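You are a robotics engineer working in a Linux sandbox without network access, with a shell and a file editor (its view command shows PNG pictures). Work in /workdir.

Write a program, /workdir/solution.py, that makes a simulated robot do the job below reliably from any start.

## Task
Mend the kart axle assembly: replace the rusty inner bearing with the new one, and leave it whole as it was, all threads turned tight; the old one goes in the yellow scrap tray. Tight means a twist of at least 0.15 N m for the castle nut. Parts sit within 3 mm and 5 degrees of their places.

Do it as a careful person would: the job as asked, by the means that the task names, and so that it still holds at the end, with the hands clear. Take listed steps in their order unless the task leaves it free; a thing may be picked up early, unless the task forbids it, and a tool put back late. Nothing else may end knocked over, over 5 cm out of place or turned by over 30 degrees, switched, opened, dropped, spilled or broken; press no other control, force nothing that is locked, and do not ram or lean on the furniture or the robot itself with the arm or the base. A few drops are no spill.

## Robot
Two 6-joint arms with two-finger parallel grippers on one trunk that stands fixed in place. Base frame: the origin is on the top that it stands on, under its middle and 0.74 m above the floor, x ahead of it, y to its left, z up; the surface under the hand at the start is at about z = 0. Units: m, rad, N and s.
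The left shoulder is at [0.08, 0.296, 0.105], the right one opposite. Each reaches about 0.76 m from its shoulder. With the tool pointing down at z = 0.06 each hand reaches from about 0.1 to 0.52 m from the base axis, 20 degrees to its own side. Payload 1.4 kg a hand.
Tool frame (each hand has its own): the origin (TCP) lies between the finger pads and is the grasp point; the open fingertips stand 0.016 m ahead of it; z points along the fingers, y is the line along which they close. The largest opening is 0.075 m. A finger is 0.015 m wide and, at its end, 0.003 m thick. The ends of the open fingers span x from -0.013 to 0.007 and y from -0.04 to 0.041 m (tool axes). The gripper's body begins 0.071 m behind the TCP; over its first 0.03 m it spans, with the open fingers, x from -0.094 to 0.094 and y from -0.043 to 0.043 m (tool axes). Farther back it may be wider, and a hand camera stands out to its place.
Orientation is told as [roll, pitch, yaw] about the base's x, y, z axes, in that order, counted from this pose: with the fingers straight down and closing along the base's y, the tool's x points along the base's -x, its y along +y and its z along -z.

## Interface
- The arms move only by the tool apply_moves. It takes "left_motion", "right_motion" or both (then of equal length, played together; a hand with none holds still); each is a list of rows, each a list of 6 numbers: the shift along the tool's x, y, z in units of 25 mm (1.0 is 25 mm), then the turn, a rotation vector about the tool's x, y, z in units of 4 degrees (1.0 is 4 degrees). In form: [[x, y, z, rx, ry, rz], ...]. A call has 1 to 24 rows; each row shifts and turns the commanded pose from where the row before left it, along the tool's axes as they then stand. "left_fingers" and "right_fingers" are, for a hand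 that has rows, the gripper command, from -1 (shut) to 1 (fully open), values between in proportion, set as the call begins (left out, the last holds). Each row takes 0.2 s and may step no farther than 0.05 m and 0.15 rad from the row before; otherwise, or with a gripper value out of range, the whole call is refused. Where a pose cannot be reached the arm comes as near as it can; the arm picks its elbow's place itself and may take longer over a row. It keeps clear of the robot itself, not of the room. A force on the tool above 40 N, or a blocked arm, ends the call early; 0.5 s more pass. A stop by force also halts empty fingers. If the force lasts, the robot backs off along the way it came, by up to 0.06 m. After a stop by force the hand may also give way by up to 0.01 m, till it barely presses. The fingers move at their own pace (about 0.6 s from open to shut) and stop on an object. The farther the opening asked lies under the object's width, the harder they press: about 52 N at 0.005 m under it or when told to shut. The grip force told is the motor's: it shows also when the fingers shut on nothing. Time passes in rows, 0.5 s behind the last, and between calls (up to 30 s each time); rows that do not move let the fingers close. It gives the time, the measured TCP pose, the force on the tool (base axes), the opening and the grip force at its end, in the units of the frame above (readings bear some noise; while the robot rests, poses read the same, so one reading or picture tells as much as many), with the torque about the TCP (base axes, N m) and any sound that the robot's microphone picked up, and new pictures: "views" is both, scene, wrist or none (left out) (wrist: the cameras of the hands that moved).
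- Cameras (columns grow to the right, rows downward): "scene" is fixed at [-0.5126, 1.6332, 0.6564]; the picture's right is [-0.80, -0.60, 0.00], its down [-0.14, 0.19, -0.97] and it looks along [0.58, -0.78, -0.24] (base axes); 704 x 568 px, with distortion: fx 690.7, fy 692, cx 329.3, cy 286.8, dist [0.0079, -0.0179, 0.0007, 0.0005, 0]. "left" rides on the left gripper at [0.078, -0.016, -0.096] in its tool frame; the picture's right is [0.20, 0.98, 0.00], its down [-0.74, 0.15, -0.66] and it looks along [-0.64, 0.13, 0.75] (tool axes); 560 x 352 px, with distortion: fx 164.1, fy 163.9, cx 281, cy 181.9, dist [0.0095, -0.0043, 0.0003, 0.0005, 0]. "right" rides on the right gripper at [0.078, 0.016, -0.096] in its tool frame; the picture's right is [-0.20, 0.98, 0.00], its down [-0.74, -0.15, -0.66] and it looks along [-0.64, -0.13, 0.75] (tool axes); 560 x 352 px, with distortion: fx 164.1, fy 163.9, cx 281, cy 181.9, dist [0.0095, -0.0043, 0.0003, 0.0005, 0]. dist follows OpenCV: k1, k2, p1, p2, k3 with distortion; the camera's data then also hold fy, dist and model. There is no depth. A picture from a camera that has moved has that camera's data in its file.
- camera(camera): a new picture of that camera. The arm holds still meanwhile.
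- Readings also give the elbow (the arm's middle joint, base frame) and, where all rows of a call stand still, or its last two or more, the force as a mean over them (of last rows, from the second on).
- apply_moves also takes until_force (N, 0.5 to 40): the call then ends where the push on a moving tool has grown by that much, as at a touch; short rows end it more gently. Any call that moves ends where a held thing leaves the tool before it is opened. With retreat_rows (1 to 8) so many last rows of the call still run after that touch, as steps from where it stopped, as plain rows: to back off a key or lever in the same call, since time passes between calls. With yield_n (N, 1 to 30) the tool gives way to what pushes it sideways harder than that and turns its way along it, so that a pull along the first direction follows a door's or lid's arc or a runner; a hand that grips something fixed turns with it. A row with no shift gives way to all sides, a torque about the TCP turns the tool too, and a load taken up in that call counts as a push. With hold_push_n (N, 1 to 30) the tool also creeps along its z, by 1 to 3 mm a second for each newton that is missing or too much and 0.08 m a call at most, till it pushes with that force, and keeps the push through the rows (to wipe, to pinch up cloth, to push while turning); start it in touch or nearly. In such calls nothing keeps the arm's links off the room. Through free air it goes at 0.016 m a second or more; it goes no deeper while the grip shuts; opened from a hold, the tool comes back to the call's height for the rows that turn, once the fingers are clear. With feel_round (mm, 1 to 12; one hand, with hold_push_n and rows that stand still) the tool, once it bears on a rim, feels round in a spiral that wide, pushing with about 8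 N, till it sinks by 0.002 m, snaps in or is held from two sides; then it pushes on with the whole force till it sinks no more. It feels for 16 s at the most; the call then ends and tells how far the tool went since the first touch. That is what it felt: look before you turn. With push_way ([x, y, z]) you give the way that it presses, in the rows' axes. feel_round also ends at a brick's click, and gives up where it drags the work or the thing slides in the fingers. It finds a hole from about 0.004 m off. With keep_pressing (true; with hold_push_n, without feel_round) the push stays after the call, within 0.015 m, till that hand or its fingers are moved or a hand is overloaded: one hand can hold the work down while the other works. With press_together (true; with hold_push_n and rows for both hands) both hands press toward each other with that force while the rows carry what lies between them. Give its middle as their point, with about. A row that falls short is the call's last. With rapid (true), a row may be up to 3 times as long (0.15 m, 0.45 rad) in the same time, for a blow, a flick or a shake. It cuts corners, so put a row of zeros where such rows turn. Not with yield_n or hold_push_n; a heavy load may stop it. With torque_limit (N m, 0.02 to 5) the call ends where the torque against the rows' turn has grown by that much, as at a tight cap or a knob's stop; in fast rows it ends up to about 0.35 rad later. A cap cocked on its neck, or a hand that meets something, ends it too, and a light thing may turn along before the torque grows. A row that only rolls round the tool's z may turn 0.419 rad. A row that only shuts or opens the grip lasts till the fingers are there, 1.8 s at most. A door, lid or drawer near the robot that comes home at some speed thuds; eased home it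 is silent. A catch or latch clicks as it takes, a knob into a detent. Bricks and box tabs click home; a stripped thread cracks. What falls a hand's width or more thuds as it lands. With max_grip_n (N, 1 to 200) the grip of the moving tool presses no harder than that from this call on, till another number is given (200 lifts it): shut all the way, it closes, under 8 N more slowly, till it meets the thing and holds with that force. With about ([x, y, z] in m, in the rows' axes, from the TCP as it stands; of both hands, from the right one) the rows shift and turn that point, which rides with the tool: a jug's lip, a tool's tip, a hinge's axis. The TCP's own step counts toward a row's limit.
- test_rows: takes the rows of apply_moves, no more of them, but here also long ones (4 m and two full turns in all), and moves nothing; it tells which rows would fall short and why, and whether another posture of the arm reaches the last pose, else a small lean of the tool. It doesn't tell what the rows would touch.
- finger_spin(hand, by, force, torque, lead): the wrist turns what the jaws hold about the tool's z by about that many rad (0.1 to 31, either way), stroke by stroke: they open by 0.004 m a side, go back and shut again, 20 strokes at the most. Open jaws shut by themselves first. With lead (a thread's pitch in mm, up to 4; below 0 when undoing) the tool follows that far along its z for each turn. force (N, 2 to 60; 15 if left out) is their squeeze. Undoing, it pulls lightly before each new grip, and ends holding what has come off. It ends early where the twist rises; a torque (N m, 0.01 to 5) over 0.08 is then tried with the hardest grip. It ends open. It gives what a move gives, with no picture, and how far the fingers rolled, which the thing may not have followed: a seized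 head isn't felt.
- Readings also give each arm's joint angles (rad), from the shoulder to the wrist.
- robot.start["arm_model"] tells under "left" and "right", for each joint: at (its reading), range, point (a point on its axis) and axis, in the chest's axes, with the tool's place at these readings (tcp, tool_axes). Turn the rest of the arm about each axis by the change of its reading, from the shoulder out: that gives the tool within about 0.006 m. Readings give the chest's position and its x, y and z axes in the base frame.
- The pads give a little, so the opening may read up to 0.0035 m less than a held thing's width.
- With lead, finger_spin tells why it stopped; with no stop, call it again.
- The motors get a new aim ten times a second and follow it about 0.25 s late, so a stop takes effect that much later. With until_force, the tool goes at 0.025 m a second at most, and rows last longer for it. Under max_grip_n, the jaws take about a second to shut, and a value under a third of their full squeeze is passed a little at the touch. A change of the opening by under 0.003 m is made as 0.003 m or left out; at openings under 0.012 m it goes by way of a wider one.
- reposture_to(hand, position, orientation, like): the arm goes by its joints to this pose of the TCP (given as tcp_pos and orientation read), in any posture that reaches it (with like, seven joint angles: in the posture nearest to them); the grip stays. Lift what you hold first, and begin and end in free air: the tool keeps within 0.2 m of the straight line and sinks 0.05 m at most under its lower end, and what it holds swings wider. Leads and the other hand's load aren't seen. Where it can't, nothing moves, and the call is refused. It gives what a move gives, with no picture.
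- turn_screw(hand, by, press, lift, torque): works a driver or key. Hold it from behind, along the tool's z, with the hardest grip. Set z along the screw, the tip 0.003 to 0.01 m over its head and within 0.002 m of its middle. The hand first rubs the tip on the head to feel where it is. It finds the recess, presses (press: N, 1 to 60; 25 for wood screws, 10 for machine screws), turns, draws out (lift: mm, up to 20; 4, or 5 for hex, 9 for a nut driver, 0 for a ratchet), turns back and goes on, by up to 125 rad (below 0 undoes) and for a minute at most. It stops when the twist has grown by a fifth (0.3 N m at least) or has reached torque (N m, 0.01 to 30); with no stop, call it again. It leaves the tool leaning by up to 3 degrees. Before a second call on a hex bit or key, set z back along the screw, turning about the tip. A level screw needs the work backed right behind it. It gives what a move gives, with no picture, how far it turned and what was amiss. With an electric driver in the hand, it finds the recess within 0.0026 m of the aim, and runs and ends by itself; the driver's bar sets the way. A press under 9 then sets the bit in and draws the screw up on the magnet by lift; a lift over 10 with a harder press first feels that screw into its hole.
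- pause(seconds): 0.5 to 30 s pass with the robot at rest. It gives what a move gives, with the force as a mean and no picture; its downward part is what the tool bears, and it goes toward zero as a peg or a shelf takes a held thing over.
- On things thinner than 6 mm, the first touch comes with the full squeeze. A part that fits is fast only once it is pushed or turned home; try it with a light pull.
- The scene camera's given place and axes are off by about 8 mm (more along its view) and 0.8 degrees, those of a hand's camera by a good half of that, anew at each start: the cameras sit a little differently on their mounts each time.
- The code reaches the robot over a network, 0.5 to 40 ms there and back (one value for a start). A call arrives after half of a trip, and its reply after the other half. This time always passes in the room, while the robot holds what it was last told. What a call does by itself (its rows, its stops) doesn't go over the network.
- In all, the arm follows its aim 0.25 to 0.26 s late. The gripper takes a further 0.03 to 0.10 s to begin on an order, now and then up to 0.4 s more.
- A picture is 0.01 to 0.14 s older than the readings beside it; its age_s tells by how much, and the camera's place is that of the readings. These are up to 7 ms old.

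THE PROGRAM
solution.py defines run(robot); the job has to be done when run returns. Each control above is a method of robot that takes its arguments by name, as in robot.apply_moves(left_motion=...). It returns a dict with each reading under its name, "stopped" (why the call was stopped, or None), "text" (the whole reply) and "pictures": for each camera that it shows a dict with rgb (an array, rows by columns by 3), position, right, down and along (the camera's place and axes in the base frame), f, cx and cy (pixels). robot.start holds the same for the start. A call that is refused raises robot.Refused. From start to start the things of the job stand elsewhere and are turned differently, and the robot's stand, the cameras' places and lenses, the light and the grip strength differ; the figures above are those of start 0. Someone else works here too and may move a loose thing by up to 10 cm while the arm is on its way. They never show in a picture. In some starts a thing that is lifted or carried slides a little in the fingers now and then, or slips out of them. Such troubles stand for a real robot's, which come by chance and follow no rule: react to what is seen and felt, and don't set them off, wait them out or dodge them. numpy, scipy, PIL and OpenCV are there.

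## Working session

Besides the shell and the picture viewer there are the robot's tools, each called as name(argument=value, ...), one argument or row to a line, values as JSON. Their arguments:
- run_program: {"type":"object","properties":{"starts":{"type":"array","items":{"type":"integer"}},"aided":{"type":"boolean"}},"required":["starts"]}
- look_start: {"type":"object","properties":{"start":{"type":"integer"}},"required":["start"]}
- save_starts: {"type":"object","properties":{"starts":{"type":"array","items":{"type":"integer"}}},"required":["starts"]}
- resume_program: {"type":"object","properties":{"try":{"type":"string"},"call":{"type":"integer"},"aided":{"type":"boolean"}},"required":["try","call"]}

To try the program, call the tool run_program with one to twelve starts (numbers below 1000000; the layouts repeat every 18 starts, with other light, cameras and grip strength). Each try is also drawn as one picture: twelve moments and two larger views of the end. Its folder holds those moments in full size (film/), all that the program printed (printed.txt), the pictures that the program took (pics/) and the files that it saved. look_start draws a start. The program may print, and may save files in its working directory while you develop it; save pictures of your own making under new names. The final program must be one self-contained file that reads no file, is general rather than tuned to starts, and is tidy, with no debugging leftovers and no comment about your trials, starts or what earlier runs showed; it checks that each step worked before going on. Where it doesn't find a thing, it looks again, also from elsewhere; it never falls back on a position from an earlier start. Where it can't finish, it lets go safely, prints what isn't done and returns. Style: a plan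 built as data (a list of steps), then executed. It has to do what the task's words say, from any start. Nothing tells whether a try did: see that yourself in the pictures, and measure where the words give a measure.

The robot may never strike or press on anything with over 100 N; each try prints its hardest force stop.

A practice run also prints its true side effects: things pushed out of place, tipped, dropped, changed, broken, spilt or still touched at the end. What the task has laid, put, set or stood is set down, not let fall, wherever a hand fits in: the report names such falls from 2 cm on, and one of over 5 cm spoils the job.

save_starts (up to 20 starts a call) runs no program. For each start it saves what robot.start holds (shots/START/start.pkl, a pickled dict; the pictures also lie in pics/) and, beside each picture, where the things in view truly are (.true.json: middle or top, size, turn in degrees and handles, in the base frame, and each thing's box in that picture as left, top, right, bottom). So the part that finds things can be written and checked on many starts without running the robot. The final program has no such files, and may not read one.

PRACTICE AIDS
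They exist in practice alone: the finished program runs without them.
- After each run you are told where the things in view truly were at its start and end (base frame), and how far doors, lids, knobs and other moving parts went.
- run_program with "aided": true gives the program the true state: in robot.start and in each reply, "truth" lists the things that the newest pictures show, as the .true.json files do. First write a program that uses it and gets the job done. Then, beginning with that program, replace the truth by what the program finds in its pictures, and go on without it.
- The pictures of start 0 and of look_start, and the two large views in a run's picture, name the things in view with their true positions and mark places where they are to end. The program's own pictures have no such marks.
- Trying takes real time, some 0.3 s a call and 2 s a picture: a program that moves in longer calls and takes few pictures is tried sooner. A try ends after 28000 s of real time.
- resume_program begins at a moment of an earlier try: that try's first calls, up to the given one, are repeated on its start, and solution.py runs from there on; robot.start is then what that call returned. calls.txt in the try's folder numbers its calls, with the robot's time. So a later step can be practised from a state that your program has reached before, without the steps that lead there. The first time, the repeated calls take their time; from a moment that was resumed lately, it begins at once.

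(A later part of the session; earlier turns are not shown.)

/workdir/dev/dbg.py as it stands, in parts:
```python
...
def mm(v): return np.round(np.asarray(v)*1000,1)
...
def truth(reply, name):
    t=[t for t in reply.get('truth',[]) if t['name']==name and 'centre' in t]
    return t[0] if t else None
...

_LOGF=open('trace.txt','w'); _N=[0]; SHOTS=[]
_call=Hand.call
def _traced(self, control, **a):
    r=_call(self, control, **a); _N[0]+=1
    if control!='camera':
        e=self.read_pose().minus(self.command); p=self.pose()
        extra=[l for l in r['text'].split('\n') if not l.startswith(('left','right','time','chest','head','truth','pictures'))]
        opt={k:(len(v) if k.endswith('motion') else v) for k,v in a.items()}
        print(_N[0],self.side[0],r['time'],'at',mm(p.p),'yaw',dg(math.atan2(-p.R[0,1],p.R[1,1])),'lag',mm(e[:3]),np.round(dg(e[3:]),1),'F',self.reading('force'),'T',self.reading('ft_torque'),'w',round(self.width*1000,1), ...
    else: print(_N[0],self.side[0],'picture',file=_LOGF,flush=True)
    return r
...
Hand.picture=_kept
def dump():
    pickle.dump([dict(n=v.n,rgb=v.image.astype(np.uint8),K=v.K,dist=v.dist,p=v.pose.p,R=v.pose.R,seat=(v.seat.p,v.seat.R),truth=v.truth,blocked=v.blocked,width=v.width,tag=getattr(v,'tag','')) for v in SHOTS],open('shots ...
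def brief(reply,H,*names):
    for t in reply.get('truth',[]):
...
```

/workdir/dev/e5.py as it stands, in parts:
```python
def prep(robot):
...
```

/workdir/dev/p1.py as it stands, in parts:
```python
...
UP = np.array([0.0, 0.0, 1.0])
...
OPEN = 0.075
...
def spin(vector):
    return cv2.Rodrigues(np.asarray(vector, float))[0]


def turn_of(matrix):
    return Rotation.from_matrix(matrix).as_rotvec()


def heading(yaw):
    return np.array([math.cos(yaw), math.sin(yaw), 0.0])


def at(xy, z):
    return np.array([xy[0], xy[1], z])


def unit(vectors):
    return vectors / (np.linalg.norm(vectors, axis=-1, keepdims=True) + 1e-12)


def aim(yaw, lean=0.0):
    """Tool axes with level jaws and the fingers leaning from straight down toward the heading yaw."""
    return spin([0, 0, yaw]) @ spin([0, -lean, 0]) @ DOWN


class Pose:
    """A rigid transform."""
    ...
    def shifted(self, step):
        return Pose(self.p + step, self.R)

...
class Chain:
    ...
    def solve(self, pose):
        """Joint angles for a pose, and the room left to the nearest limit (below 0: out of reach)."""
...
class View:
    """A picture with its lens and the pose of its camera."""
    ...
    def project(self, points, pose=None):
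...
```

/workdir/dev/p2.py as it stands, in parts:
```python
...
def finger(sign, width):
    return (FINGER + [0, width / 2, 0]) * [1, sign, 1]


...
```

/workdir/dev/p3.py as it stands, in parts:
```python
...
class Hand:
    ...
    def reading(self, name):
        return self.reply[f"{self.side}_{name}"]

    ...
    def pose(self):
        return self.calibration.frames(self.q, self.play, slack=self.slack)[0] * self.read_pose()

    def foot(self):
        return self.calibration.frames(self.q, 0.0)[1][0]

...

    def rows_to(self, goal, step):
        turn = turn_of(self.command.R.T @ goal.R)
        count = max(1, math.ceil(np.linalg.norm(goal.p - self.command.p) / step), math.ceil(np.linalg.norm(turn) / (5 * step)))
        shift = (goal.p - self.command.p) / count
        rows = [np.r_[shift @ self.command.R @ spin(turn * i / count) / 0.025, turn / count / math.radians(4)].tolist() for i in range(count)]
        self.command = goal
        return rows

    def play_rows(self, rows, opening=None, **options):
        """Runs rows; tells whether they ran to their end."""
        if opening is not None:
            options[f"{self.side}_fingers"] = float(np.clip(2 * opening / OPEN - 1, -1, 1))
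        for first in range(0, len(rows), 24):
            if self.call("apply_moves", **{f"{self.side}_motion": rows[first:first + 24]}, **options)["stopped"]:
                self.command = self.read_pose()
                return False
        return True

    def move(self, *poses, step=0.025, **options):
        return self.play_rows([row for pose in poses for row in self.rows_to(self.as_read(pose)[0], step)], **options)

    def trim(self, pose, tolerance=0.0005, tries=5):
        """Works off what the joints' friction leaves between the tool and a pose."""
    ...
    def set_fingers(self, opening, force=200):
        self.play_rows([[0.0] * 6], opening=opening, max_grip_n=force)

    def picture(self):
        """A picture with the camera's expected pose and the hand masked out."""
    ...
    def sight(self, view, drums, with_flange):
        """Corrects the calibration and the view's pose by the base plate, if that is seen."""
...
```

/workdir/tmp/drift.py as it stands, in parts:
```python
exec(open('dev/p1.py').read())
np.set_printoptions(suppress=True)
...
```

```bash
cd /workdir && python3 - <<'E'
import pickle,numpy as np
S=pickle.load(open('runs/009_start1/shots.pkl','rb'))
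print([(i,s['n'],s['tag']) for i,s in enumerate(S)])
E
ls runs/009_start1/pics | grep png | tail -22 | tr '\n' ' '; cat tmp/crop.py tmp/sheet.py
```

```text
[(0, 3, ''), (1, 5, ''), (2, 7, ''), (3, 10, ''), (4, 12, ''), (5, 14, ''), (6, 16, ''), (7, 18, ''), (8, 20, ''), (9, 22, ''), (10, 24, ''), (11, 31, 'grip'), (12, 33, 'over'), (13, 35, 'held'), (14, 40, 'parked'), (15, 43, ''), (16, 181, ''), (17, 188, ''), (18, 192, 'over'), (19, 194, 'held'), (20, 199, 'parked'), (21, 202, ''), (22, 209, 'grip'), (23, 211, 'over'), (24, 213, 'held'), (25, 219, 'parked'), (26, 222, ''), (27, 231, 'grip'), (28, 233, 'over'), (29, 235, 'held'), (30, 240, 'parked'), (31, 243, ''), (32, 252, 'grip'), (33, 254, 'over'), (34, 256, 'held'), (35, 261, 'parked'), (36, 264, ''), (37, 267, ''), (38, 276, 'grip'), (39, 278, 'over'), (40, 280, 'held'), (41, 285, 'parked'), (42, 288, ''), (43, 290, ''), (44, 293, 'side')]
248_right.png 250_right.png 257_right.png 260_right.png 269_right.png 271_right.png 273_right.png 279_right.png 282_right.png 291_right.png 293_right.png 295_right.png 301_right.png 304_right.png 307_right.png 316_right.png 319_right.png 321_right.png 326_right.png 329_right.png 331_right.png 334_left.png import sys, cv2, numpy as np
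# crop.py out cols S w h file:u:v ...
out,cols,S,w,h=sys.argv[1],int(sys.argv[2]),int(sys.argv[3]),int(sys.argv[4]),int(sys.argv[5])
ims=[]
for a in sys.argv[6:]:
    f,u,v=a.split(':'); im=cv2.copyMakeBorder(cv2.imread(f),200,200,200,200,0); u=int(u)+200; v=int(v)+200
    im=cv2.resize((255*(im[v-h//2:v+h//2,u-w//2:u+w//2]/255)**0.75).astype(np.uint8),None,fx=S,fy=S,interpolation=cv2.INTER_CUBIC)
    cv2.putText(im,f.split('/')[-1][:-4],(5,15),0,0.5,(0,255,255),1); ims.append(im)
while len(ims)%cols: ims.append(np.zeros_like(ims[0]))
cv2.imwrite(out,np.vstack([np.hstack(ims[i:i+cols]) for i in range(0,len(ims),cols)]))
import sys, glob, cv2, numpy as np
# sheet.py out cols scale files...
out, cols, sc = sys.argv[1], int(sys.argv[2]), float(sys.argv[3])
ims=[]
for f in sys.argv[4:]:
    im=cv2.imread(f); im=cv2.resize(im,None,fx=sc,fy=sc,interpolation=cv2.INTER_CUBIC if sc>1 else cv2.INTER_AREA)
    cv2.putText(im,f.split('/')[-1][:-4],(5,15),0,0.5,(0,255,255),1); ims.append(im)
h=max(i.shape[0] for i in ims); w=max(i.shape[1] for i in ims)
ims=[cv2.copyMakeBorder(i,0,h-i.shape[0],0,w-i.shape[1],0) for i in ims]
while len(ims)%cols: ims.append(np.zeros_like(ims[0]))
cv2.imwrite(out,np.vstack([np.hstack(ims[i:i+cols]) for i in range(0,len(ims),cols)]))
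```

```bash
cd /workdir && P=runs/009_start1/pics; python3 tmp/sheet.py tmp/s.png 2 1.4 $P/326_right.png $P/329_right.png $P/331_right.png $P/334_left.png $P/304_right.png $P/307_right.png
```

```text
(no output)
```

View /workdir/tmp/s.png

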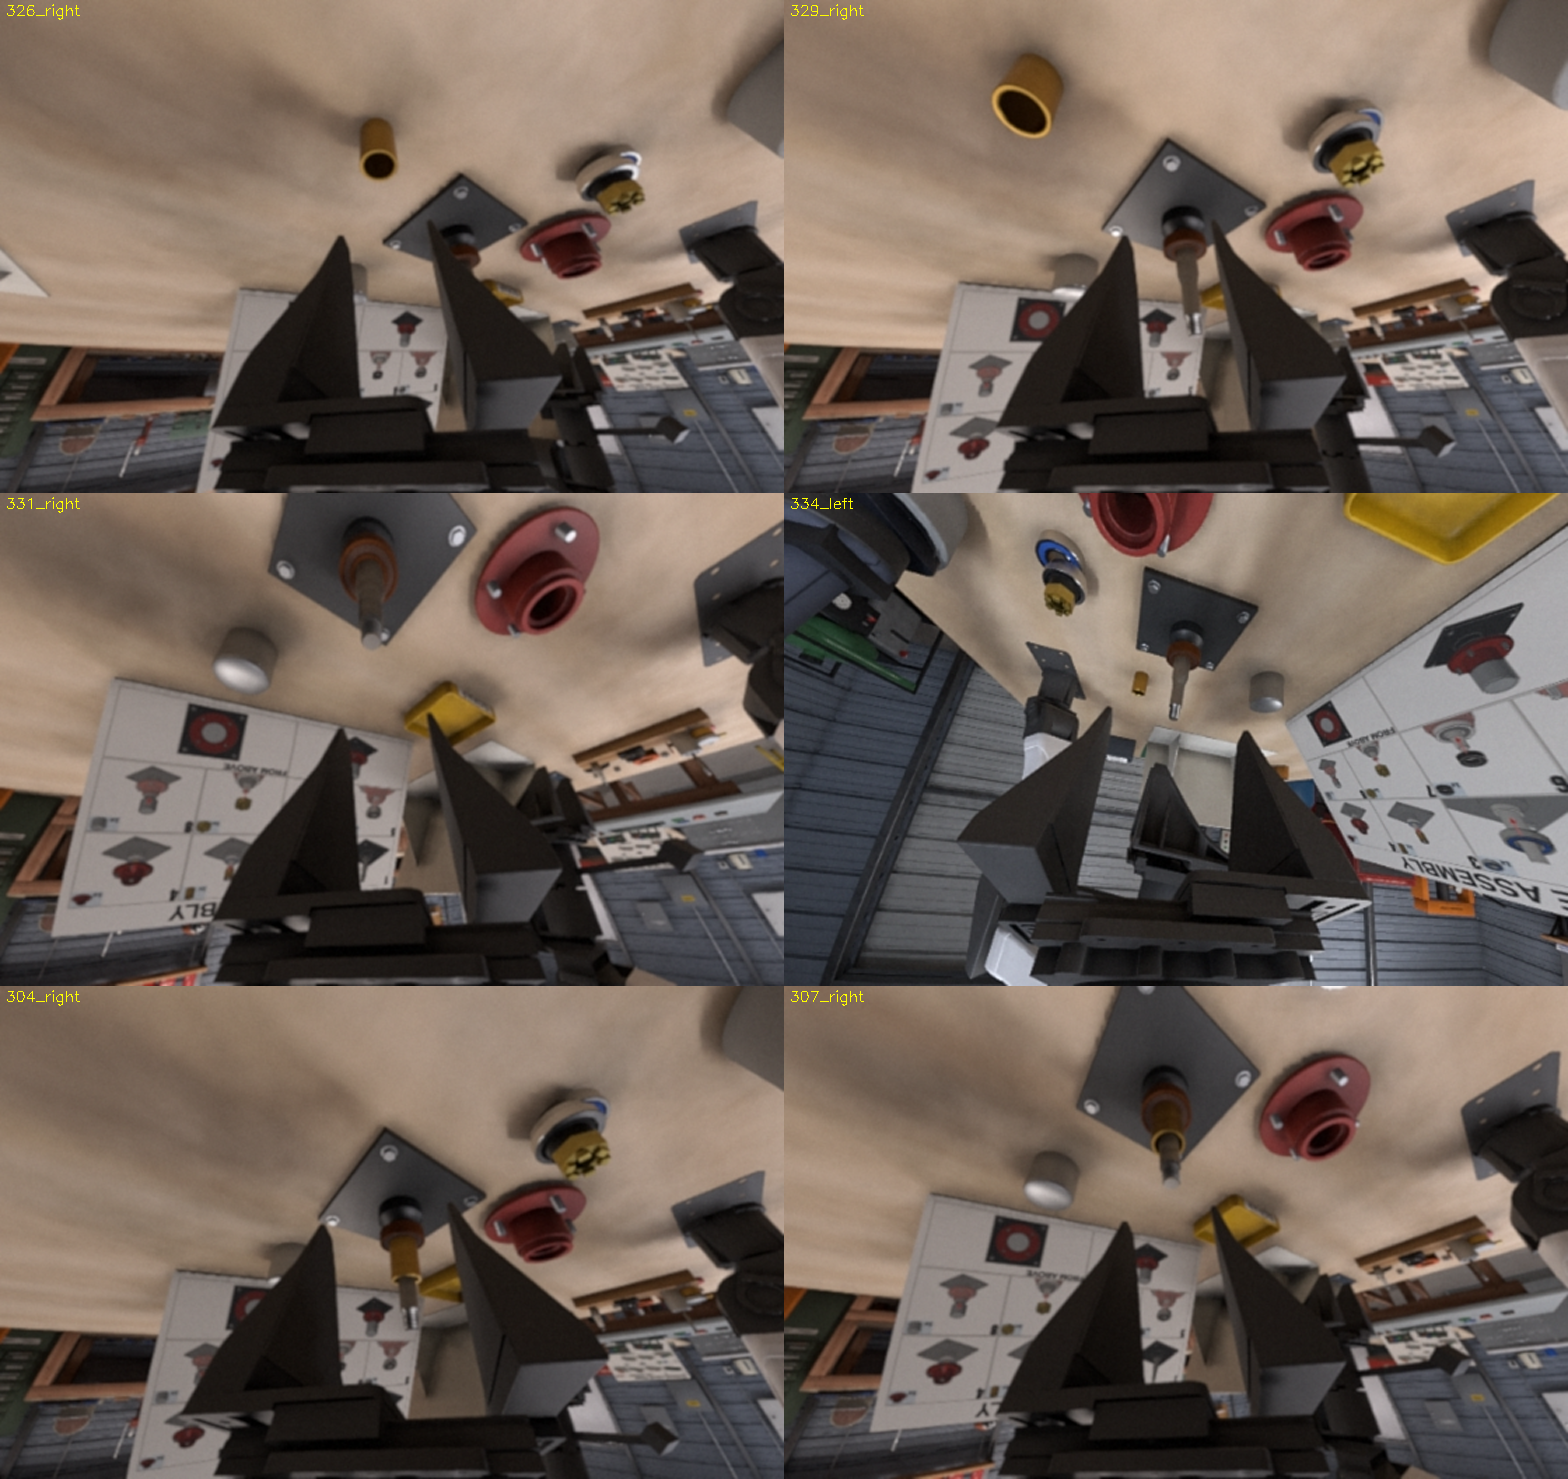

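```bash
cd /workdir && cat > tmp/lib.py <<'E'
import pickle
exec(open('dev/p1.py').read()); exec(open('dev/p2.py').read())
np.set_printoptions(suppress=True,linewidth=200)
def load(run):
    out=[]
    for s in pickle.load(open(f'runs/{run}/shots.pkl','rb')):
        v=View.__new__(View); v.image=s['rgb'].astype(np.float32); v.K=s['K']; v.dist=s['dist']; v.pose=v.given=Pose(s['p'],s['R']); v.blocked=s['blocked']
        v.seat=Pose(*s['seat']); v.truth=s['truth']; v.width=s['width']; v.tag=s['tag']; v.n=s['n']; out.append(v)
    return out
def rect(v,xy,z0,z1,w=0.03,S=6,grid=True):
    d=unit(at(xy,0)-at(v.pose.p,0)); s=np.cross(d,UP)
    U,Z=np.meshgrid(np.arange(-w*1000*S,w*1000*S)/S/1000,np.arange(z1*1000*S,z0*1000*S,-1)/S/1000)
    P=at(xy,0)+U[...,None]*s+Z[...,None]*UP
    g=v.project(P).astype(np.float32)
    im=cv2.remap(v.image[:,:,::-1],g[...,0],g[...,1],cv2.INTER_CUBIC)
    im=(255*(np.clip(im,0,255)/255)**0.7).astype(np.uint8)
    if grid:
        for z in np.arange(np.ceil(z0*100),z1*100):
            y=int((z1-z/100)*1000*S); cv2.putText(im,str(int(z*10)),(2,y),0,0.4,(0,255,255),1)
            for u in np.arange(-w*1000,w*1000,5): cv2.circle(im,(int((u+w*1000)*S),y),1,(0,255,0),-1)
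    return im
E
python3 - <<'E'
exec(open('tmp/lib.py').read())
V=load('009_start1')
cv2.imwrite('tmp/s.png',np.hstack([rect(V[i],(0,0),-0.01,0.14) for i in (42,43,36,37)]))
E
```

```text
(no output)
```

View /workdir/tmp/s.png

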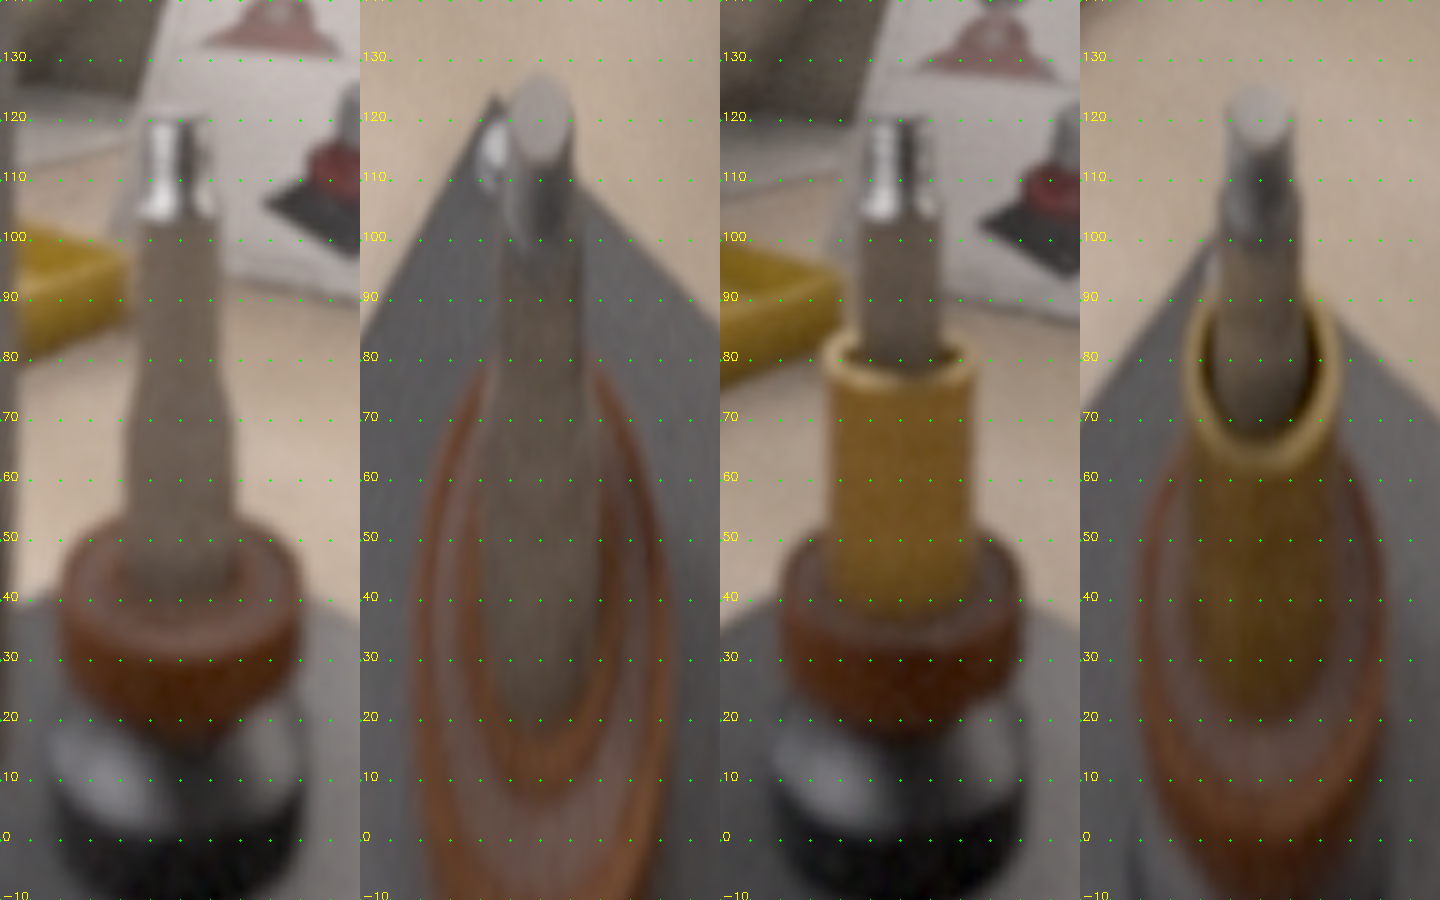

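```bash
cd /workdir && python3 - <<'E'
exec(open('tmp/lib.py').read())
V=load('009_start1'); H=np.array([0.265,-0.07,0])
for i in (42,43):
    print(np.round(V[i].pose.p*1000))
    for t in V[i].truth:
        if 'centre' in t and t['size'][0]<0.13: print(t['name'],np.round((np.array(t['centre'])-H)*1000,1),t['size'],t['foot_top_z'],t.get('box'))
def T(i,n): return np.array([t for t in V[i].truth if t['name']==n and 'centre' in t][0]['centre'])-H
sp=[t['name'] for t in V[42].truth if 'spacer' in t['name']][0]
a=np.hstack([rect(V[42],T(42,sp),-0.03,0.07),rect(V[43],T(43,'dust cap'),-0.03,0.07,w=0.04),rect(V[42],T(42,'kart hub'),-0.03,0.07,w=0.06)])
b=np.hstack([rect(V[42],(-0.0612,-0.0612),-0.02,0.03,w=0.045),rect(V[36],(-0.0612,-0.0612),-0.02,0.03,w=0.045),rect(V[7],(-0.0612,-0.0612),-0.02,0.03,w=0.04)])
cv2.imwrite('tmp/s.png',np.vstack([a,b]))
E
```

```text
[-137. -124.  158.]
new bearing [-141.   44.    6.] [0.042, 0.042, 0.012] [0.0, 0.012] None
bearing spacer tube [ -47. -142.   18.] [0.026, 0.024, 0.036] [0.0, 0.037] None
kart hub [-70. 132.  28.] [0.1, 0.095, 0.055] [0.0, 0.055] None
flanged outer bearing [-135.   33.   20.] [0.04, 0.04, 0.016] [0.012, 0.028] None
axle collar [-135.   33.   33.] [0.026, 0.025, 0.009] [0.028, 0.037] None
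castle nut [-135.   34.   45.] [0.024, 0.028, 0.015] [0.037, 0.052] None
dust cap [153. -57.  25.] [0.052, 0.052, 0.05] [0.0, 0.051] None
rusty inner bearing [ 0.  0. 42.] [0.042, 0.042, 0.012] [0.036, 0.048] None
yellow scrap tray [105. 220.  14.] [0.12, 0.1, 0.028] [0.0, 0.028] None
new spark plug [ 23. 635.  49.] [0.018, 0.016, 0.066] [0.016, 0.082] None
reed block [-43. 635.  27.] [0.042, 0.036, 0.041] [0.006, 0.047] None
small carburetor [-130.  635.   64.] [0.071, 0.03, 0.095] [0.016, 0.111] None
filter dish [ 35. 735.   6.] [0.056, 0.056, 0.011] [0.0, 0.011] None
[-66. -45. 237.]
new bearing [-141.   44.    6.] [0.042, 0.042, 0.012] [0.0, 0.012] None
kart hub [-70. 132.  28.] [0.1, 0.095, 0.055] [0.0, 0.055] None
dust cap [153. -57.  25.] [0.052, 0.052, 0.05] [0.0, 0.051] None
rusty inner bearing [ 0.  0. 42.] [0.042, 0.042, 0.012] [0.036, 0.048] None
yellow scrap tray [105. 220.  14.] [0.12, 0.1, 0.028] [0.0, 0.028] None
new spark plug [ 23. 635.  49.] [0.018, 0.016, 0.066] [0.016, 0.082] None
reed block [-43. 635.  27.] [0.042, 0.036, 0.041] [0.006, 0.047] None
small carburetor [-130.  635.   64.] [0.071, 0.03, 0.095] [0.016, 0.111] None
filter dish [ 35. 735.   6.] [0.056, 0.056, 0.011] [0.0, 0.011] None
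pleated filter [-55. 735.  14.] [0.047, 0.045, 0.028] [0.0, 0.028] None
filter cover [-145.  725.    5.] [0.056, 0.056, 0.01] [0.0, 0.01] None
```

View /workdir/tmp/s.png

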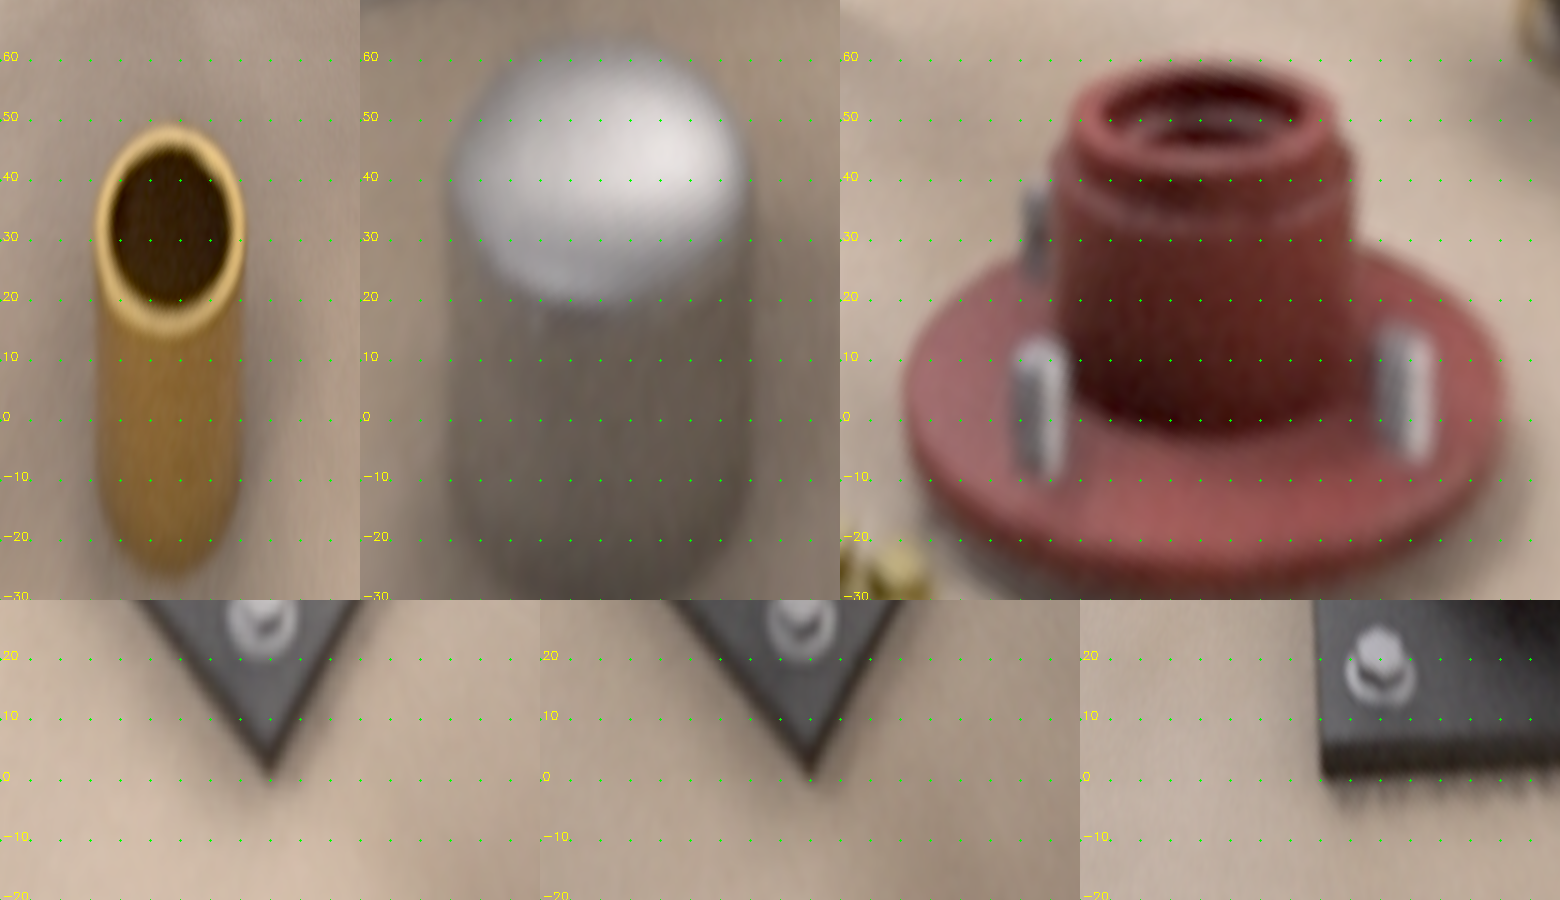

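```bash
cd /workdir && python3 - <<'E'
s=open('dev/p3.py').read()
a=s.index('    def rows_to('); b=s.index('    def play_rows(')
s=s[:a]+'''    def rows_to(self, goal, step):
        """Rows from the commanded pose to a goal; they lie on the robot's grid of 0.1 mm and 0.01 degrees."""
        start, rows = self.command, []
        whole = turn_of(start.R.T @ goal.R)
        count = max(1, math.ceil(np.linalg.norm(goal.p - start.p) / step), math.ceil(np.linalg.norm(whole) / (5 * step)))
        for share in np.arange(1, count + 1) / count:
            shift = np.round((start.p + share * (goal.p - start.p) - self.command.p) @ self.command.R, 4)
            turn = np.round(np.degrees(turn_of(self.command.R.T @ start.R @ spin(share * whole))), 2)
            self.command = self.command * Pose(shift, spin(np.radians(turn)))
            rows.append(np.r_[shift / 0.025, turn / 4].tolist())
        return rows

'''+s[b:]
open('dev/p3.py','w').write(s)
s=open('dev/dbg.py').read()
s=s.replace("    if control!='camera':\n        e=","    if control!='camera':\n        RAW.append((self.side,self.q,self.chain.solve(self.command)[0],self.reading('force'),self.reading('ft_torque'),self.width))\n        e=").replace("SHOTS=[]","SHOTS=[]; RAW=[]").replace("def dump():\n","def dump():\n    pickle.dump(RAW,open('raw.pkl','wb'))\n")
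open('dev/dbg.py','w').write(s)
E
sed -n '1,12p' dev/e5.py > dev/prep.py; cat > dev/e8.py <<'E'
def run(robot):
    h,H,az,u,v,drums=prep(robot)
    def G(xy,zlow,y=az,L=0.3): return Pose(at(xy,zlow+0.016*math.cos(L)+0.0065*math.sin(L))-heading(y)*0.002,aim(y,L))
    def low(): 
        return min(h.pose()(np.vstack([finger(1,h.width),finger(-1,h.width)]))[:,2])
    for xy,z,L in [((0,0),0.136,0.3),(-0.1*u,0,0.3),(-0.1*u,0,0.0),(-0.14*v,0,0.3),(0.045*np.array([0,-1.2]),0.005,0.3)]:
        h.move(Pose(at(h.pose().p,0.18),aim(az,0.3)),G(xy,0.16),opening=0.0)
        h.move(G(xy,z+0.012,L=L)); h.sight(h.picture(),drums,True); h.trim(G(xy,z+0.012,L=L))
        out=[]
        for i in range(14):
            h.play_rows(h.rows_to(h.command.shifted(-UP*0.002),0.01)); out.append(mm(low()-z))
        print(mm(xy[:2]),L,*out)
        h.move(G(xy,z+0.03,L=L))
    dump()
E
cat dev/p1.py dev/p2.py dev/p3.py dev/dbg.py dev/prep.py dev/e8.py > solution.py
```

```text
(no output)
```

run_program(
  starts=[1,13],
  aided=true,
)

```text
start 1: the program crashed; ended at 24 s after 22 calls; force stops 0; side effects: none; picture: runs/011_start1/film.png
truly, at the start (base frame, m): new bearing middle [0.124, -0.026, 0.006], turned 114.0 degrees; kart hub middle [0.265, -0.07, 0.066], turned -90.0 degrees; dust cap middle [0.265, -0.07, 0.11], turned -90.0 degrees; yellow scrap tray top [0.37, 0.15, 0.004], turned -90.0 degrees; yellow scrap tray middle [0.37, 0.15, 0.014], turned -90.0 degrees; new spark plug middle [0.288, 0.565, 0.049], turned 180.0 degrees; reed block middle [0.222, 0.565, 0.027], turned 180.0 degrees; carton leaflet middle [0.49, -0.571, 0.133], turned 0.0 degrees; parts block middle [0.21, 0.565, 0.013], turned 180.0 degrees; motor leaflet middle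 [0.59, 0.391, 0.133], turned 180.0 degrees; small carburetor middle [0.135, 0.565, 0.064], turned 180.0 degrees; kart axle leaflet middle [0.601, -0.028, 0.133], turned -79.0 degrees; filter dish middle [0.3, 0.665, 0.006], turned 180.0 degrees; pleated filter middle [0.21, 0.665, 0.014], turned 180.0 degrees; filter cover middle [0.12, 0.655, 0.005], turned 180.0 degrees
truly, at the end (base frame, m): new bearing middle [0.124, -0.026, 0.006], turned 114.0 degrees; kart hub middle [0.265, -0.07, 0.066], turned -90.0 degrees; dust cap middle [0.265, -0.07, 0.11], turned -90.0 degrees; yellow scrap tray top [0.37, 0.15, 0.004], turned -90.0 degrees; yellow scrap tray middle [0.37, 0.15, 0.014], turned -90.0 degrees; new spark plug middle [0.288, 0.565, 0.049], turned 180.0 degrees; reed block middle [0.222, 0.565, 0.027], turned 180.0 degrees; parts block middle [0.21, 0.565, 0.013], turned 180.0 degrees; motor leaflet middle [0.59, 0.391, 0.133], turned 180.0 degrees; small carburetor middle [0.135, 0.565, 0.064], turned 180.0 degrees; kart axle leaflet middle [0.601, -0.028, 0.133], turned -79.0 degrees; filter dish middle [0.3, 0.665, 0.006], turned 180.0 degrees; pleated filter middle [0.21, 0.665, 0.014], turned 180.0 degrees; filter cover middle [0.12, 0.655, 0.005], turned 180.0 degrees
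Traceback (most recent call last):
  File "solution.py", line 587, in run
    h,H,az,u,v,drums=prep(robot)
    ^^^^^^^^^^^^^^^^
TypeError: cannot unpack non-iterable NoneType object

start 13: the program crashed; ended at 24 s after 22 calls; force stops 0; side effects: none; picture: runs/011_start13/film.png
truly, at the start (base frame, m): new bearing middle [0.379, -0.145, 0.006], turned -20.0 degrees; kart hub middle [0.265, -0.02, 0.066], turned -90.0 degrees; dust cap middle [0.265, -0.02, 0.11], turned -90.0 degrees; yellow scrap tray top [0.37, 0.2, 0.004], turned -90.0 degrees; yellow scrap tray middle [0.37, 0.2, 0.014], turned -90.0 degrees; motor leaflet middle [0.59, 0.441, 0.133], turned 180.0 degrees; carton leaflet middle [0.49, -0.521, 0.133], turned 0.0 degrees; kart axle leaflet middle [0.605, 0.093, 0.133], turned -102.0 degrees; new spark plug middle [0.288, 0.615, 0.049], turned 180.0 degrees; reed block middle [0.222, 0.615, 0.027], turned 180.0 degrees; parts block middle [0.21, 0.615, 0.013], turned 180.0 degrees; small carburetor middle [0.135, 0.615, 0.064], turned 180.0 degrees; filter dish middle [0.3, 0.715, 0.006], turned 180.0 degrees
truly, at the end (base frame, m): new bearing middle [0.379, -0.145, 0.006], turned -20.0 degrees; kart hub middle [0.265, -0.02, 0.066], turned -90.0 degrees; dust cap middle [0.265, -0.02, 0.11], turned -90.0 degrees; yellow scrap tray top [0.37, 0.2, 0.004], turned -90.0 degrees; yellow scrap tray middle [0.37, 0.2, 0.014], turned -90.0 degrees; motor leaflet middle [0.59, 0.441, 0.133], turned 180.0 degrees; kart axle leaflet middle [0.605, 0.093, 0.133], turned -102.0 degrees; new spark plug middle [0.288, 0.615, 0.049], turned 180.0 degrees; reed block middle [0.222, 0.615, 0.027], turned 180.0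 degrees; parts block middle [0.21, 0.615, 0.013], turned 180.0 degrees; small carburetor middle [0.135, 0.615, 0.064], turned 180.0 degrees; filter dish middle [0.3, 0.715, 0.006], turned 180.0 degrees
Traceback (most recent call last):
  File "solution.py", line 587, in run
    h,H,az,u,v,drums=prep(robot)
    ^^^^^^^^^^^^^^^^
TypeError: cannot unpack non-iterable NoneType object
```

```bash
cd /workdir && sed -n '1,13p' dev/e5.py > dev/prep.py; tail -1 dev/prep.py; cat dev/p1.py dev/p2.py dev/p3.py dev/dbg.py dev/prep.py dev/e8.py > solution.py
```

```text
    return h,H,az,u,v,drums
```

run_program(
  starts=[1,13],
  aided=true,
)

```text
start 1: the program ran to its end; ended at 119 s after 134 calls; force stops 5, the hardest at 48 N; side effects: kh hub is still touched; kh cap is still touched; picture: runs/012_start1/film.png
truly, at the start (base frame, m): new bearing middle [0.124, -0.026, 0.006], turned 114.0 degrees; kart hub middle [0.265, -0.07, 0.066], turned -90.0 degrees; dust cap middle [0.265, -0.07, 0.11], turned -90.0 degrees; yellow scrap tray top [0.37, 0.15, 0.004], turned -90.0 degrees; yellow scrap tray middle [0.37, 0.15, 0.014], turned -90.0 degrees; new spark plug middle [0.288, 0.565, 0.049], turned 180.0 degrees; reed block middle [0.222, 0.565, 0.027], turned 180.0 degrees; carton leaflet middle [0.49, -0.571, 0.133], turned 0.0 degrees; parts block middle [0.21, 0.565, 0.013], turned 180.0 degrees; motor leaflet middle [0.59, 0.391, 0.133], turned 180.0 degrees; small carburetor middle [0.135, 0.565, 0.064], turned 180.0 degrees; kart axle leaflet middle [0.601, -0.028, 0.133], turned -79.0 degrees; filter dish middle [0.3, 0.665, 0.006], turned 180.0 degrees; pleated filter middle [0.21, 0.665, 0.014], turned 180.0 degrees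; filter cover middle [0.12, 0.655, 0.005], turned 180.0 degrees
truly, at the end (base frame, m): new bearing middle [0.124, -0.026, 0.006], turned 114.0 degrees; kart hub middle [0.265, -0.069, 0.066], turned -83.0 degrees; dust cap middle [0.265, -0.069, 0.11], turned -60.0 degrees; yellow scrap tray top [0.37, 0.15, 0.004], turned -90.0 degrees; yellow scrap tray middle [0.37, 0.15, 0.014], turned -90.0 degrees; new spark plug middle [0.288, 0.565, 0.049], turned 180.0 degrees; reed block middle [0.222, 0.565, 0.027], turned 180.0 degrees; parts block middle [0.21, 0.565, 0.013], turned 180.0 degrees; motor leaflet middle [0.59, 0.391, 0.133], turned 180.0 degrees; kart axle leaflet middle [0.601, -0.028, 0.133], turned -79.0 degrees; small carburetor middle [0.135, 0.565, 0.064], turned 180.0 degrees; filter dish middle [0.3, 0.665, 0.006], turned 180.0 degrees; pleated filter middle [0.21, 0.665, 0.014], turned 180.0 degrees; filter cover middle [0.12, 0.655, 0.005], turned 180.0 degrees
[0 0] 0.3 9.6 7.3 5.8 3.5 2.0 -0.4 -2.3 -2.3 -2.5 -2.7 -2.9 -3.0 -3.2 -3.3
[-66.5 -74.7] 0.3 11.1 9.7 8.1 5.0 3.6 2.0 -0.4 -2.6 -2.7 -2.8 -2.9 -3.0 -3.1 -3.3
[-66.5 -74.7] 0.0 55.2 54.3 51.7 51.2 50.7 50.3 50.2 49.2 39.9 38.6 37.5 36.4 33.1 31.3
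[104.6 -93.1] 0.3 10.5 9.5 8.0 7.2 5.6 3.4 1.9 -0.2 -0.9 -1.0 -1.2 -1.3 -1.6 -1.8
[  0. -54.] 0.3 43.6 43.6 43.5 43.3 43.2 42.9 42.8 42.6 42.4 42.2 42.1 41.9 41.3 39.9

start 13: the program ran to its end; ended at 126 s after 137 calls; force stops 6, the hardest at 45 N; side effects: kh cap is still touched; picture: runs/012_start13/film.png
truly, at the start (base frame, m): new bearing middle [0.379, -0.145, 0.006], turned -20.0 degrees; kart hub middle [0.265, -0.02, 0.066], turned -90.0 degrees; dust cap middle [0.265, -0.02, 0.11], turned -90.0 degrees; yellow scrap tray top [0.37, 0.2, 0.004], turned -90.0 degrees; yellow scrap tray middle [0.37, 0.2, 0.014], turned -90.0 degrees; motor leaflet middle [0.59, 0.441, 0.133], turned 180.0 degrees; carton leaflet middle [0.49, -0.521, 0.133], turned 0.0 degrees; kart axle leaflet middle [0.605, 0.093, 0.133], turned -102.0 degrees; new spark plug middle [0.288, 0.615, 0.049], turned 180.0 degrees; reed block middle [0.222, 0.615, 0.027], turned 180.0 degrees; parts block middle [0.21, 0.615, 0.013], turned 180.0 degrees; small carburetor middle [0.135, 0.615, 0.064], turned 180.0 degrees; filter dish middle [0.3, 0.715, 0.006], turned 180.0 degrees
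truly, at the end (base frame, m): new bearing middle [0.379, -0.145, 0.006], turned -20.0 degrees; kart hub middle [0.264, -0.02, 0.066], turned -91.0 degrees; dust cap middle [0.264, -0.02, 0.11], turned -90.0 degrees; yellow scrap tray top [0.37, 0.2, 0.004], turned -90.0 degrees; yellow scrap tray middle [0.37, 0.2, 0.014], turned -90.0 degrees; motor leaflet middle [0.59, 0.441, 0.133], turned 180.0 degrees; kart axle leaflet middle [0.605, 0.093, 0.133], turned -102.0 degrees; new spark plug middle [0.288, 0.615, 0.049], turned 180.0 degrees; reed block middle [0.222, 0.615, 0.027], turned 180.0 degrees; parts block middle [0.21, 0.615, 0.013], turned 180.0 degrees; small carburetor middle [0.135, 0.615, 0.064], turned 180.0 degrees; filter dish middle [0.3, 0.715, 0.006], turned 180.0 degrees
[0 0] 0.3 8.4 5.6 3.7 1.7 -0.3 -2.0 -3.1 -3.3 -3.5 -3.6 -3.7 -3.8 -4.1 -4.1
[-59.1 -80.7] 0.3 10.2 8.6 7.8 6.7 5.6 3.9 1.8 -0.8 -2.6 -4.1 -4.2 -4.2 -4.3 -4.4
[-59.1 -80.7] 0.0 53.5 53.4 53.1 52.9 52.6 52.2 51.5 56.1 55.2 55.1 52.1 48.0 46.5 45.3
[112.9 -82.7] 0.3 9.6 9.2 6.8 6.3 6.1 5.5 3.5 1.5 -1.0 -2.6 -3.1 -3.2 -3.3 -3.4
[  0. -54.] 0.3 34.6 43.8 43.9 43.8 43.7 43.7 43.6 43.3 43.1 43.2 43.1 42.8 42.7 41.9
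```

```bash
cd /workdir && cat > dev/e9.py <<'E'
def run(robot):
    h,H,az,u,v,drums=prep(robot)
    DZ=0.003
    def G(xy,zlow,y=az,L=0.3): return Pose(at(xy,zlow-DZ+0.016*math.cos(L)+0.0065*math.sin(L))-heading(y)*(0.013*math.sin(L)-0.002),aim(y,L))
    def low(): return min(h.pose()(finger(1,h.width))[:,2])+DZ
    def note(*a): print('#',*a,file=_LOGF,flush=True)
    def T(name):
        t=truth(h.reply,name)
        return t and (mm(np.array(t['centre'])-H).tolist(),mm(t['foot_top_z']).tolist(),t['yaw'],t['tilt'])
    def rise(d,step=0.01): h.play_rows(h.rows_to(h.command.shifted(UP*d),step))
    spots={}
    def park(name,xy,zlow,op,L=0.3):
        y=math.atan2(*(np.array(xy)-h.foot()[:2])[::-1])
        h.move(G(xy,low(),y,L)); h.picture().tag='held '+name; h.move(G(xy,zlow+0.015,y,L)); h.move(G(xy,zlow-0.005,y,L),step=0.004)
        p=h.pose(); spots[name]=p
        h.set_fingers(op); h.move(G(xy,zlow+0.05,y,L)); h.picture().tag='parked '+name; print(name,'parked',mm(low()-0.05-zlow),mm(xy),T(name)); h.move(G(xy,0.15,y,L))
    def take(name,zlow,op,ztop,L=0.3):
        h.move(G((0,0),0.14,az,L),opening=op); w=h.picture(); w.tag='before '+name; h.sight(w,drums,len(drums)>1)
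        h.move(G((0,0),zlow+0.01,az,L),step=0.01); h.move(G((0,0),zlow,az,L),step=0.005); e=h.trim(G((0,0),zlow,az,L),0.0007)
        h.set_fingers(0); print(name,'width',mm(h.width),'err',mm(e),mm(low())); h.picture().tag='grip '+name
        h.move(G((0,0),ztop,az,L),step=0.006); h.picture().tag='over '+name
    take('dust cap',0.103,OPEN,0.16); park('dust cap',(0.15,-0.06),0.018,OPEN)
    drums[0]=(0,0,0.026,0.045,0.126)
    ya,yb=math.radians(0),math.radians(120); z=0.112
    h.move(G((0,0),0.145,ya),opening=0.036); h.sight(h.picture(),drums,True)
    h.move(G((0,0),z,ya),step=0.008); h.trim(G((0,0),z,ya))
    for k in range(36):
        nb=0.111+k*0.0005; z=max(0.112,nb-0.002)
        h.set_fingers(0); w0=h.width
        h.move(*[G((0,0),z+0.002,y) for y in np.linspace(ya,yb+0.01,16)[1:]],step=0.03)
        if k>=16:
            z0=low(); rise(0.008); dz=low()-z0; h.picture().tag='nut'; note(k,mm(w0),mm(z0),'rose',mm(dz),T('castle nut'))
            if dz>0.004: print('free at',k,T('castle nut')); break
            rise(-0.008)
        h.set_fingers(0.036)
        h.move(*[G((0,0),z,y) for y in np.linspace(yb,ya,16)[1:]],step=0.03); h.trim(G((0,0),z,ya),0.001,2)
    else: dump(); return
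    h.move(G((0,0),0.145,yb),step=0.005); h.move(G((0,0),0.145)); h.picture().tag='over castle nut'
    park('castle nut',(0.09,-0.12),0.000,0.04)
    take('axle collar',0.1022,0.04,0.145); park('axle collar',(0.03,-0.14),0.0012,0.04)
    take('flanged outer bearing',0.0942,0.055,0.15); park('flanged outer bearing',(-0.04,-0.15),0.0092,0.055)
    take('kart hub',0.068,0.066,0.17); park('kart hub',(-0.02,0.14),0.030,0.066)
    drums[:]=[(0,0,0.022,0,0.125)]
    take('bearing spacer tube',0.069,0.04,0.16); park('bearing spacer tube',(-0.13,-0.06),0.021,0.04)
    take('rusty inner bearing',0.037,0.056,0.14,0.5)
    park('rusty inner bearing',(0.095,0.205),0.005,0.052,0.5)
    dump()
E
cat dev/p1.py dev/p2.py dev/p3.py dev/dbg.py dev/prep.py dev/e9.py > solution.py
```

```text
(no output)
```

run_program(
  starts=[1],
  aided=true,
)

```text
start 1: the program ran to its end; ended at 353 s after 254 calls; force stops 1, the hardest at 46 N; side effects: none; picture: runs/013_start1/film.png
truly, at the start (base frame, m): new bearing middle [0.124, -0.026, 0.006], turned 114.0 degrees; kart hub middle [0.265, -0.07, 0.066], turned -90.0 degrees; dust cap middle [0.265, -0.07, 0.11], turned -90.0 degrees; yellow scrap tray top [0.37, 0.15, 0.004], turned -90.0 degrees; yellow scrap tray middle [0.37, 0.15, 0.014], turned -90.0 degrees; new spark plug middle [0.288, 0.565, 0.049], turned 180.0 degrees; reed block middle [0.222, 0.565, 0.027], turned 180.0 degrees; carton leaflet middle [0.49, -0.571, 0.133], turned 0.0 degrees; parts block middle [0.21, 0.565, 0.013], turned 180.0 degrees; motor leaflet middle [0.59, 0.391, 0.133], turned 180.0 degrees; small carburetor middle [0.135, 0.565, 0.064], turned 180.0 degrees; kart axle leaflet middle [0.601, -0.028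, 0.133], turned -79.0 degrees; filter dish middle [0.3, 0.665, 0.006], turned 180.0 degrees; pleated filter middle [0.21, 0.665, 0.014], turned 180.0 degrees; filter cover middle [0.12, 0.655, 0.005], turned 180.0 degrees
truly, at the end (base frame, m): new bearing middle [0.124, -0.026, 0.006], turned 114.0 degrees; bearing spacer tube middle [0.402, 0.186, 0.023], turned 14.0 degrees; kart hub middle [0.263, 0.007, 0.033], turned -77.0 degrees; flanged outer bearing middle [0.226, -0.223, 0.008], turned -107.0 degrees; dust cap middle [0.415, -0.13, 0.025], turned -111.0 degrees; rusty inner bearing middle [0.381, 0.163, 0.01], turned -80.0 degrees; yellow scrap tray top [0.37, 0.15, 0.004], turned -90.0 degrees; yellow scrap tray middle [0.37, 0.15, 0.014], turned -90.0 degrees; new spark plug middle [0.288, 0.565, 0.049], turned 180.0 degrees; reed block middle [0.222, 0.565, 0.027], turned 180.0 degrees; kart axle leaflet middle [0.601, -0.028, 0.133], turned -79.0 degrees; parts block middle [0.21, 0.565, 0.013], turned 180.0 degrees; motor leaflet middle [0.59, 0.391, 0.133], turned 180.0 degrees; small carburetor middle [0.135, 0.565, 0.064], turned 180.0 degrees; filter dish middle [0.3, 0.665, 0.006], turned 180.0 degrees; pleated filter middle [0.21, 0.665, 0.014], turned 180.0 degrees
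dust cap width 50.2 err 0.4 104.1
dust cap parked -7.0 [150. -60.] ([150.0, -60.0, 25.0], [0.0, 51.0], -111.0, 0)
free at 17 ([-1.0, 0.0, 136.0], [128.0, 143.0], -89.0, 0)
castle nut parked -3.9 [  90. -120.] ([89.0, -122.0, 8.0], [0.0, 15.0], 173.0, 0)
axle collar width 24.1 err 0.3 102.1
axle collar parked -3.5 [  30. -140.] ([29.0, -143.0, 5.0], [0.0, 9.0], -115.0, 0)
flanged outer bearing width 38.0 err 0.5 93.8
flanged outer bearing parked 48.8 [ -40. -150.] ([-39.0, -153.0, 8.0], [0.0, 16.0], -107.0, 0)
kart hub width 50.6 err 0.6 68.5
kart hub parked 7.7 [-20. 140.] ([-4.0, 64.0, 44.0], [-14.0, 102.0], -77.0, 35)
bearing spacer tube width 0.0 err 48.3 71.4
bearing spacer tube parked -12.3 [-130.  -60.] ([0.0, 0.0, 66.0], [48.0, 85.0], -87.0, 0)
rusty inner bearing width 39.9 err 10.5 31.2
rusty inner bearing parked 10.9 [ 95. 205.] ([116.0, 233.0, 10.0], [4.0, 16.0], -80.0, 0)
```

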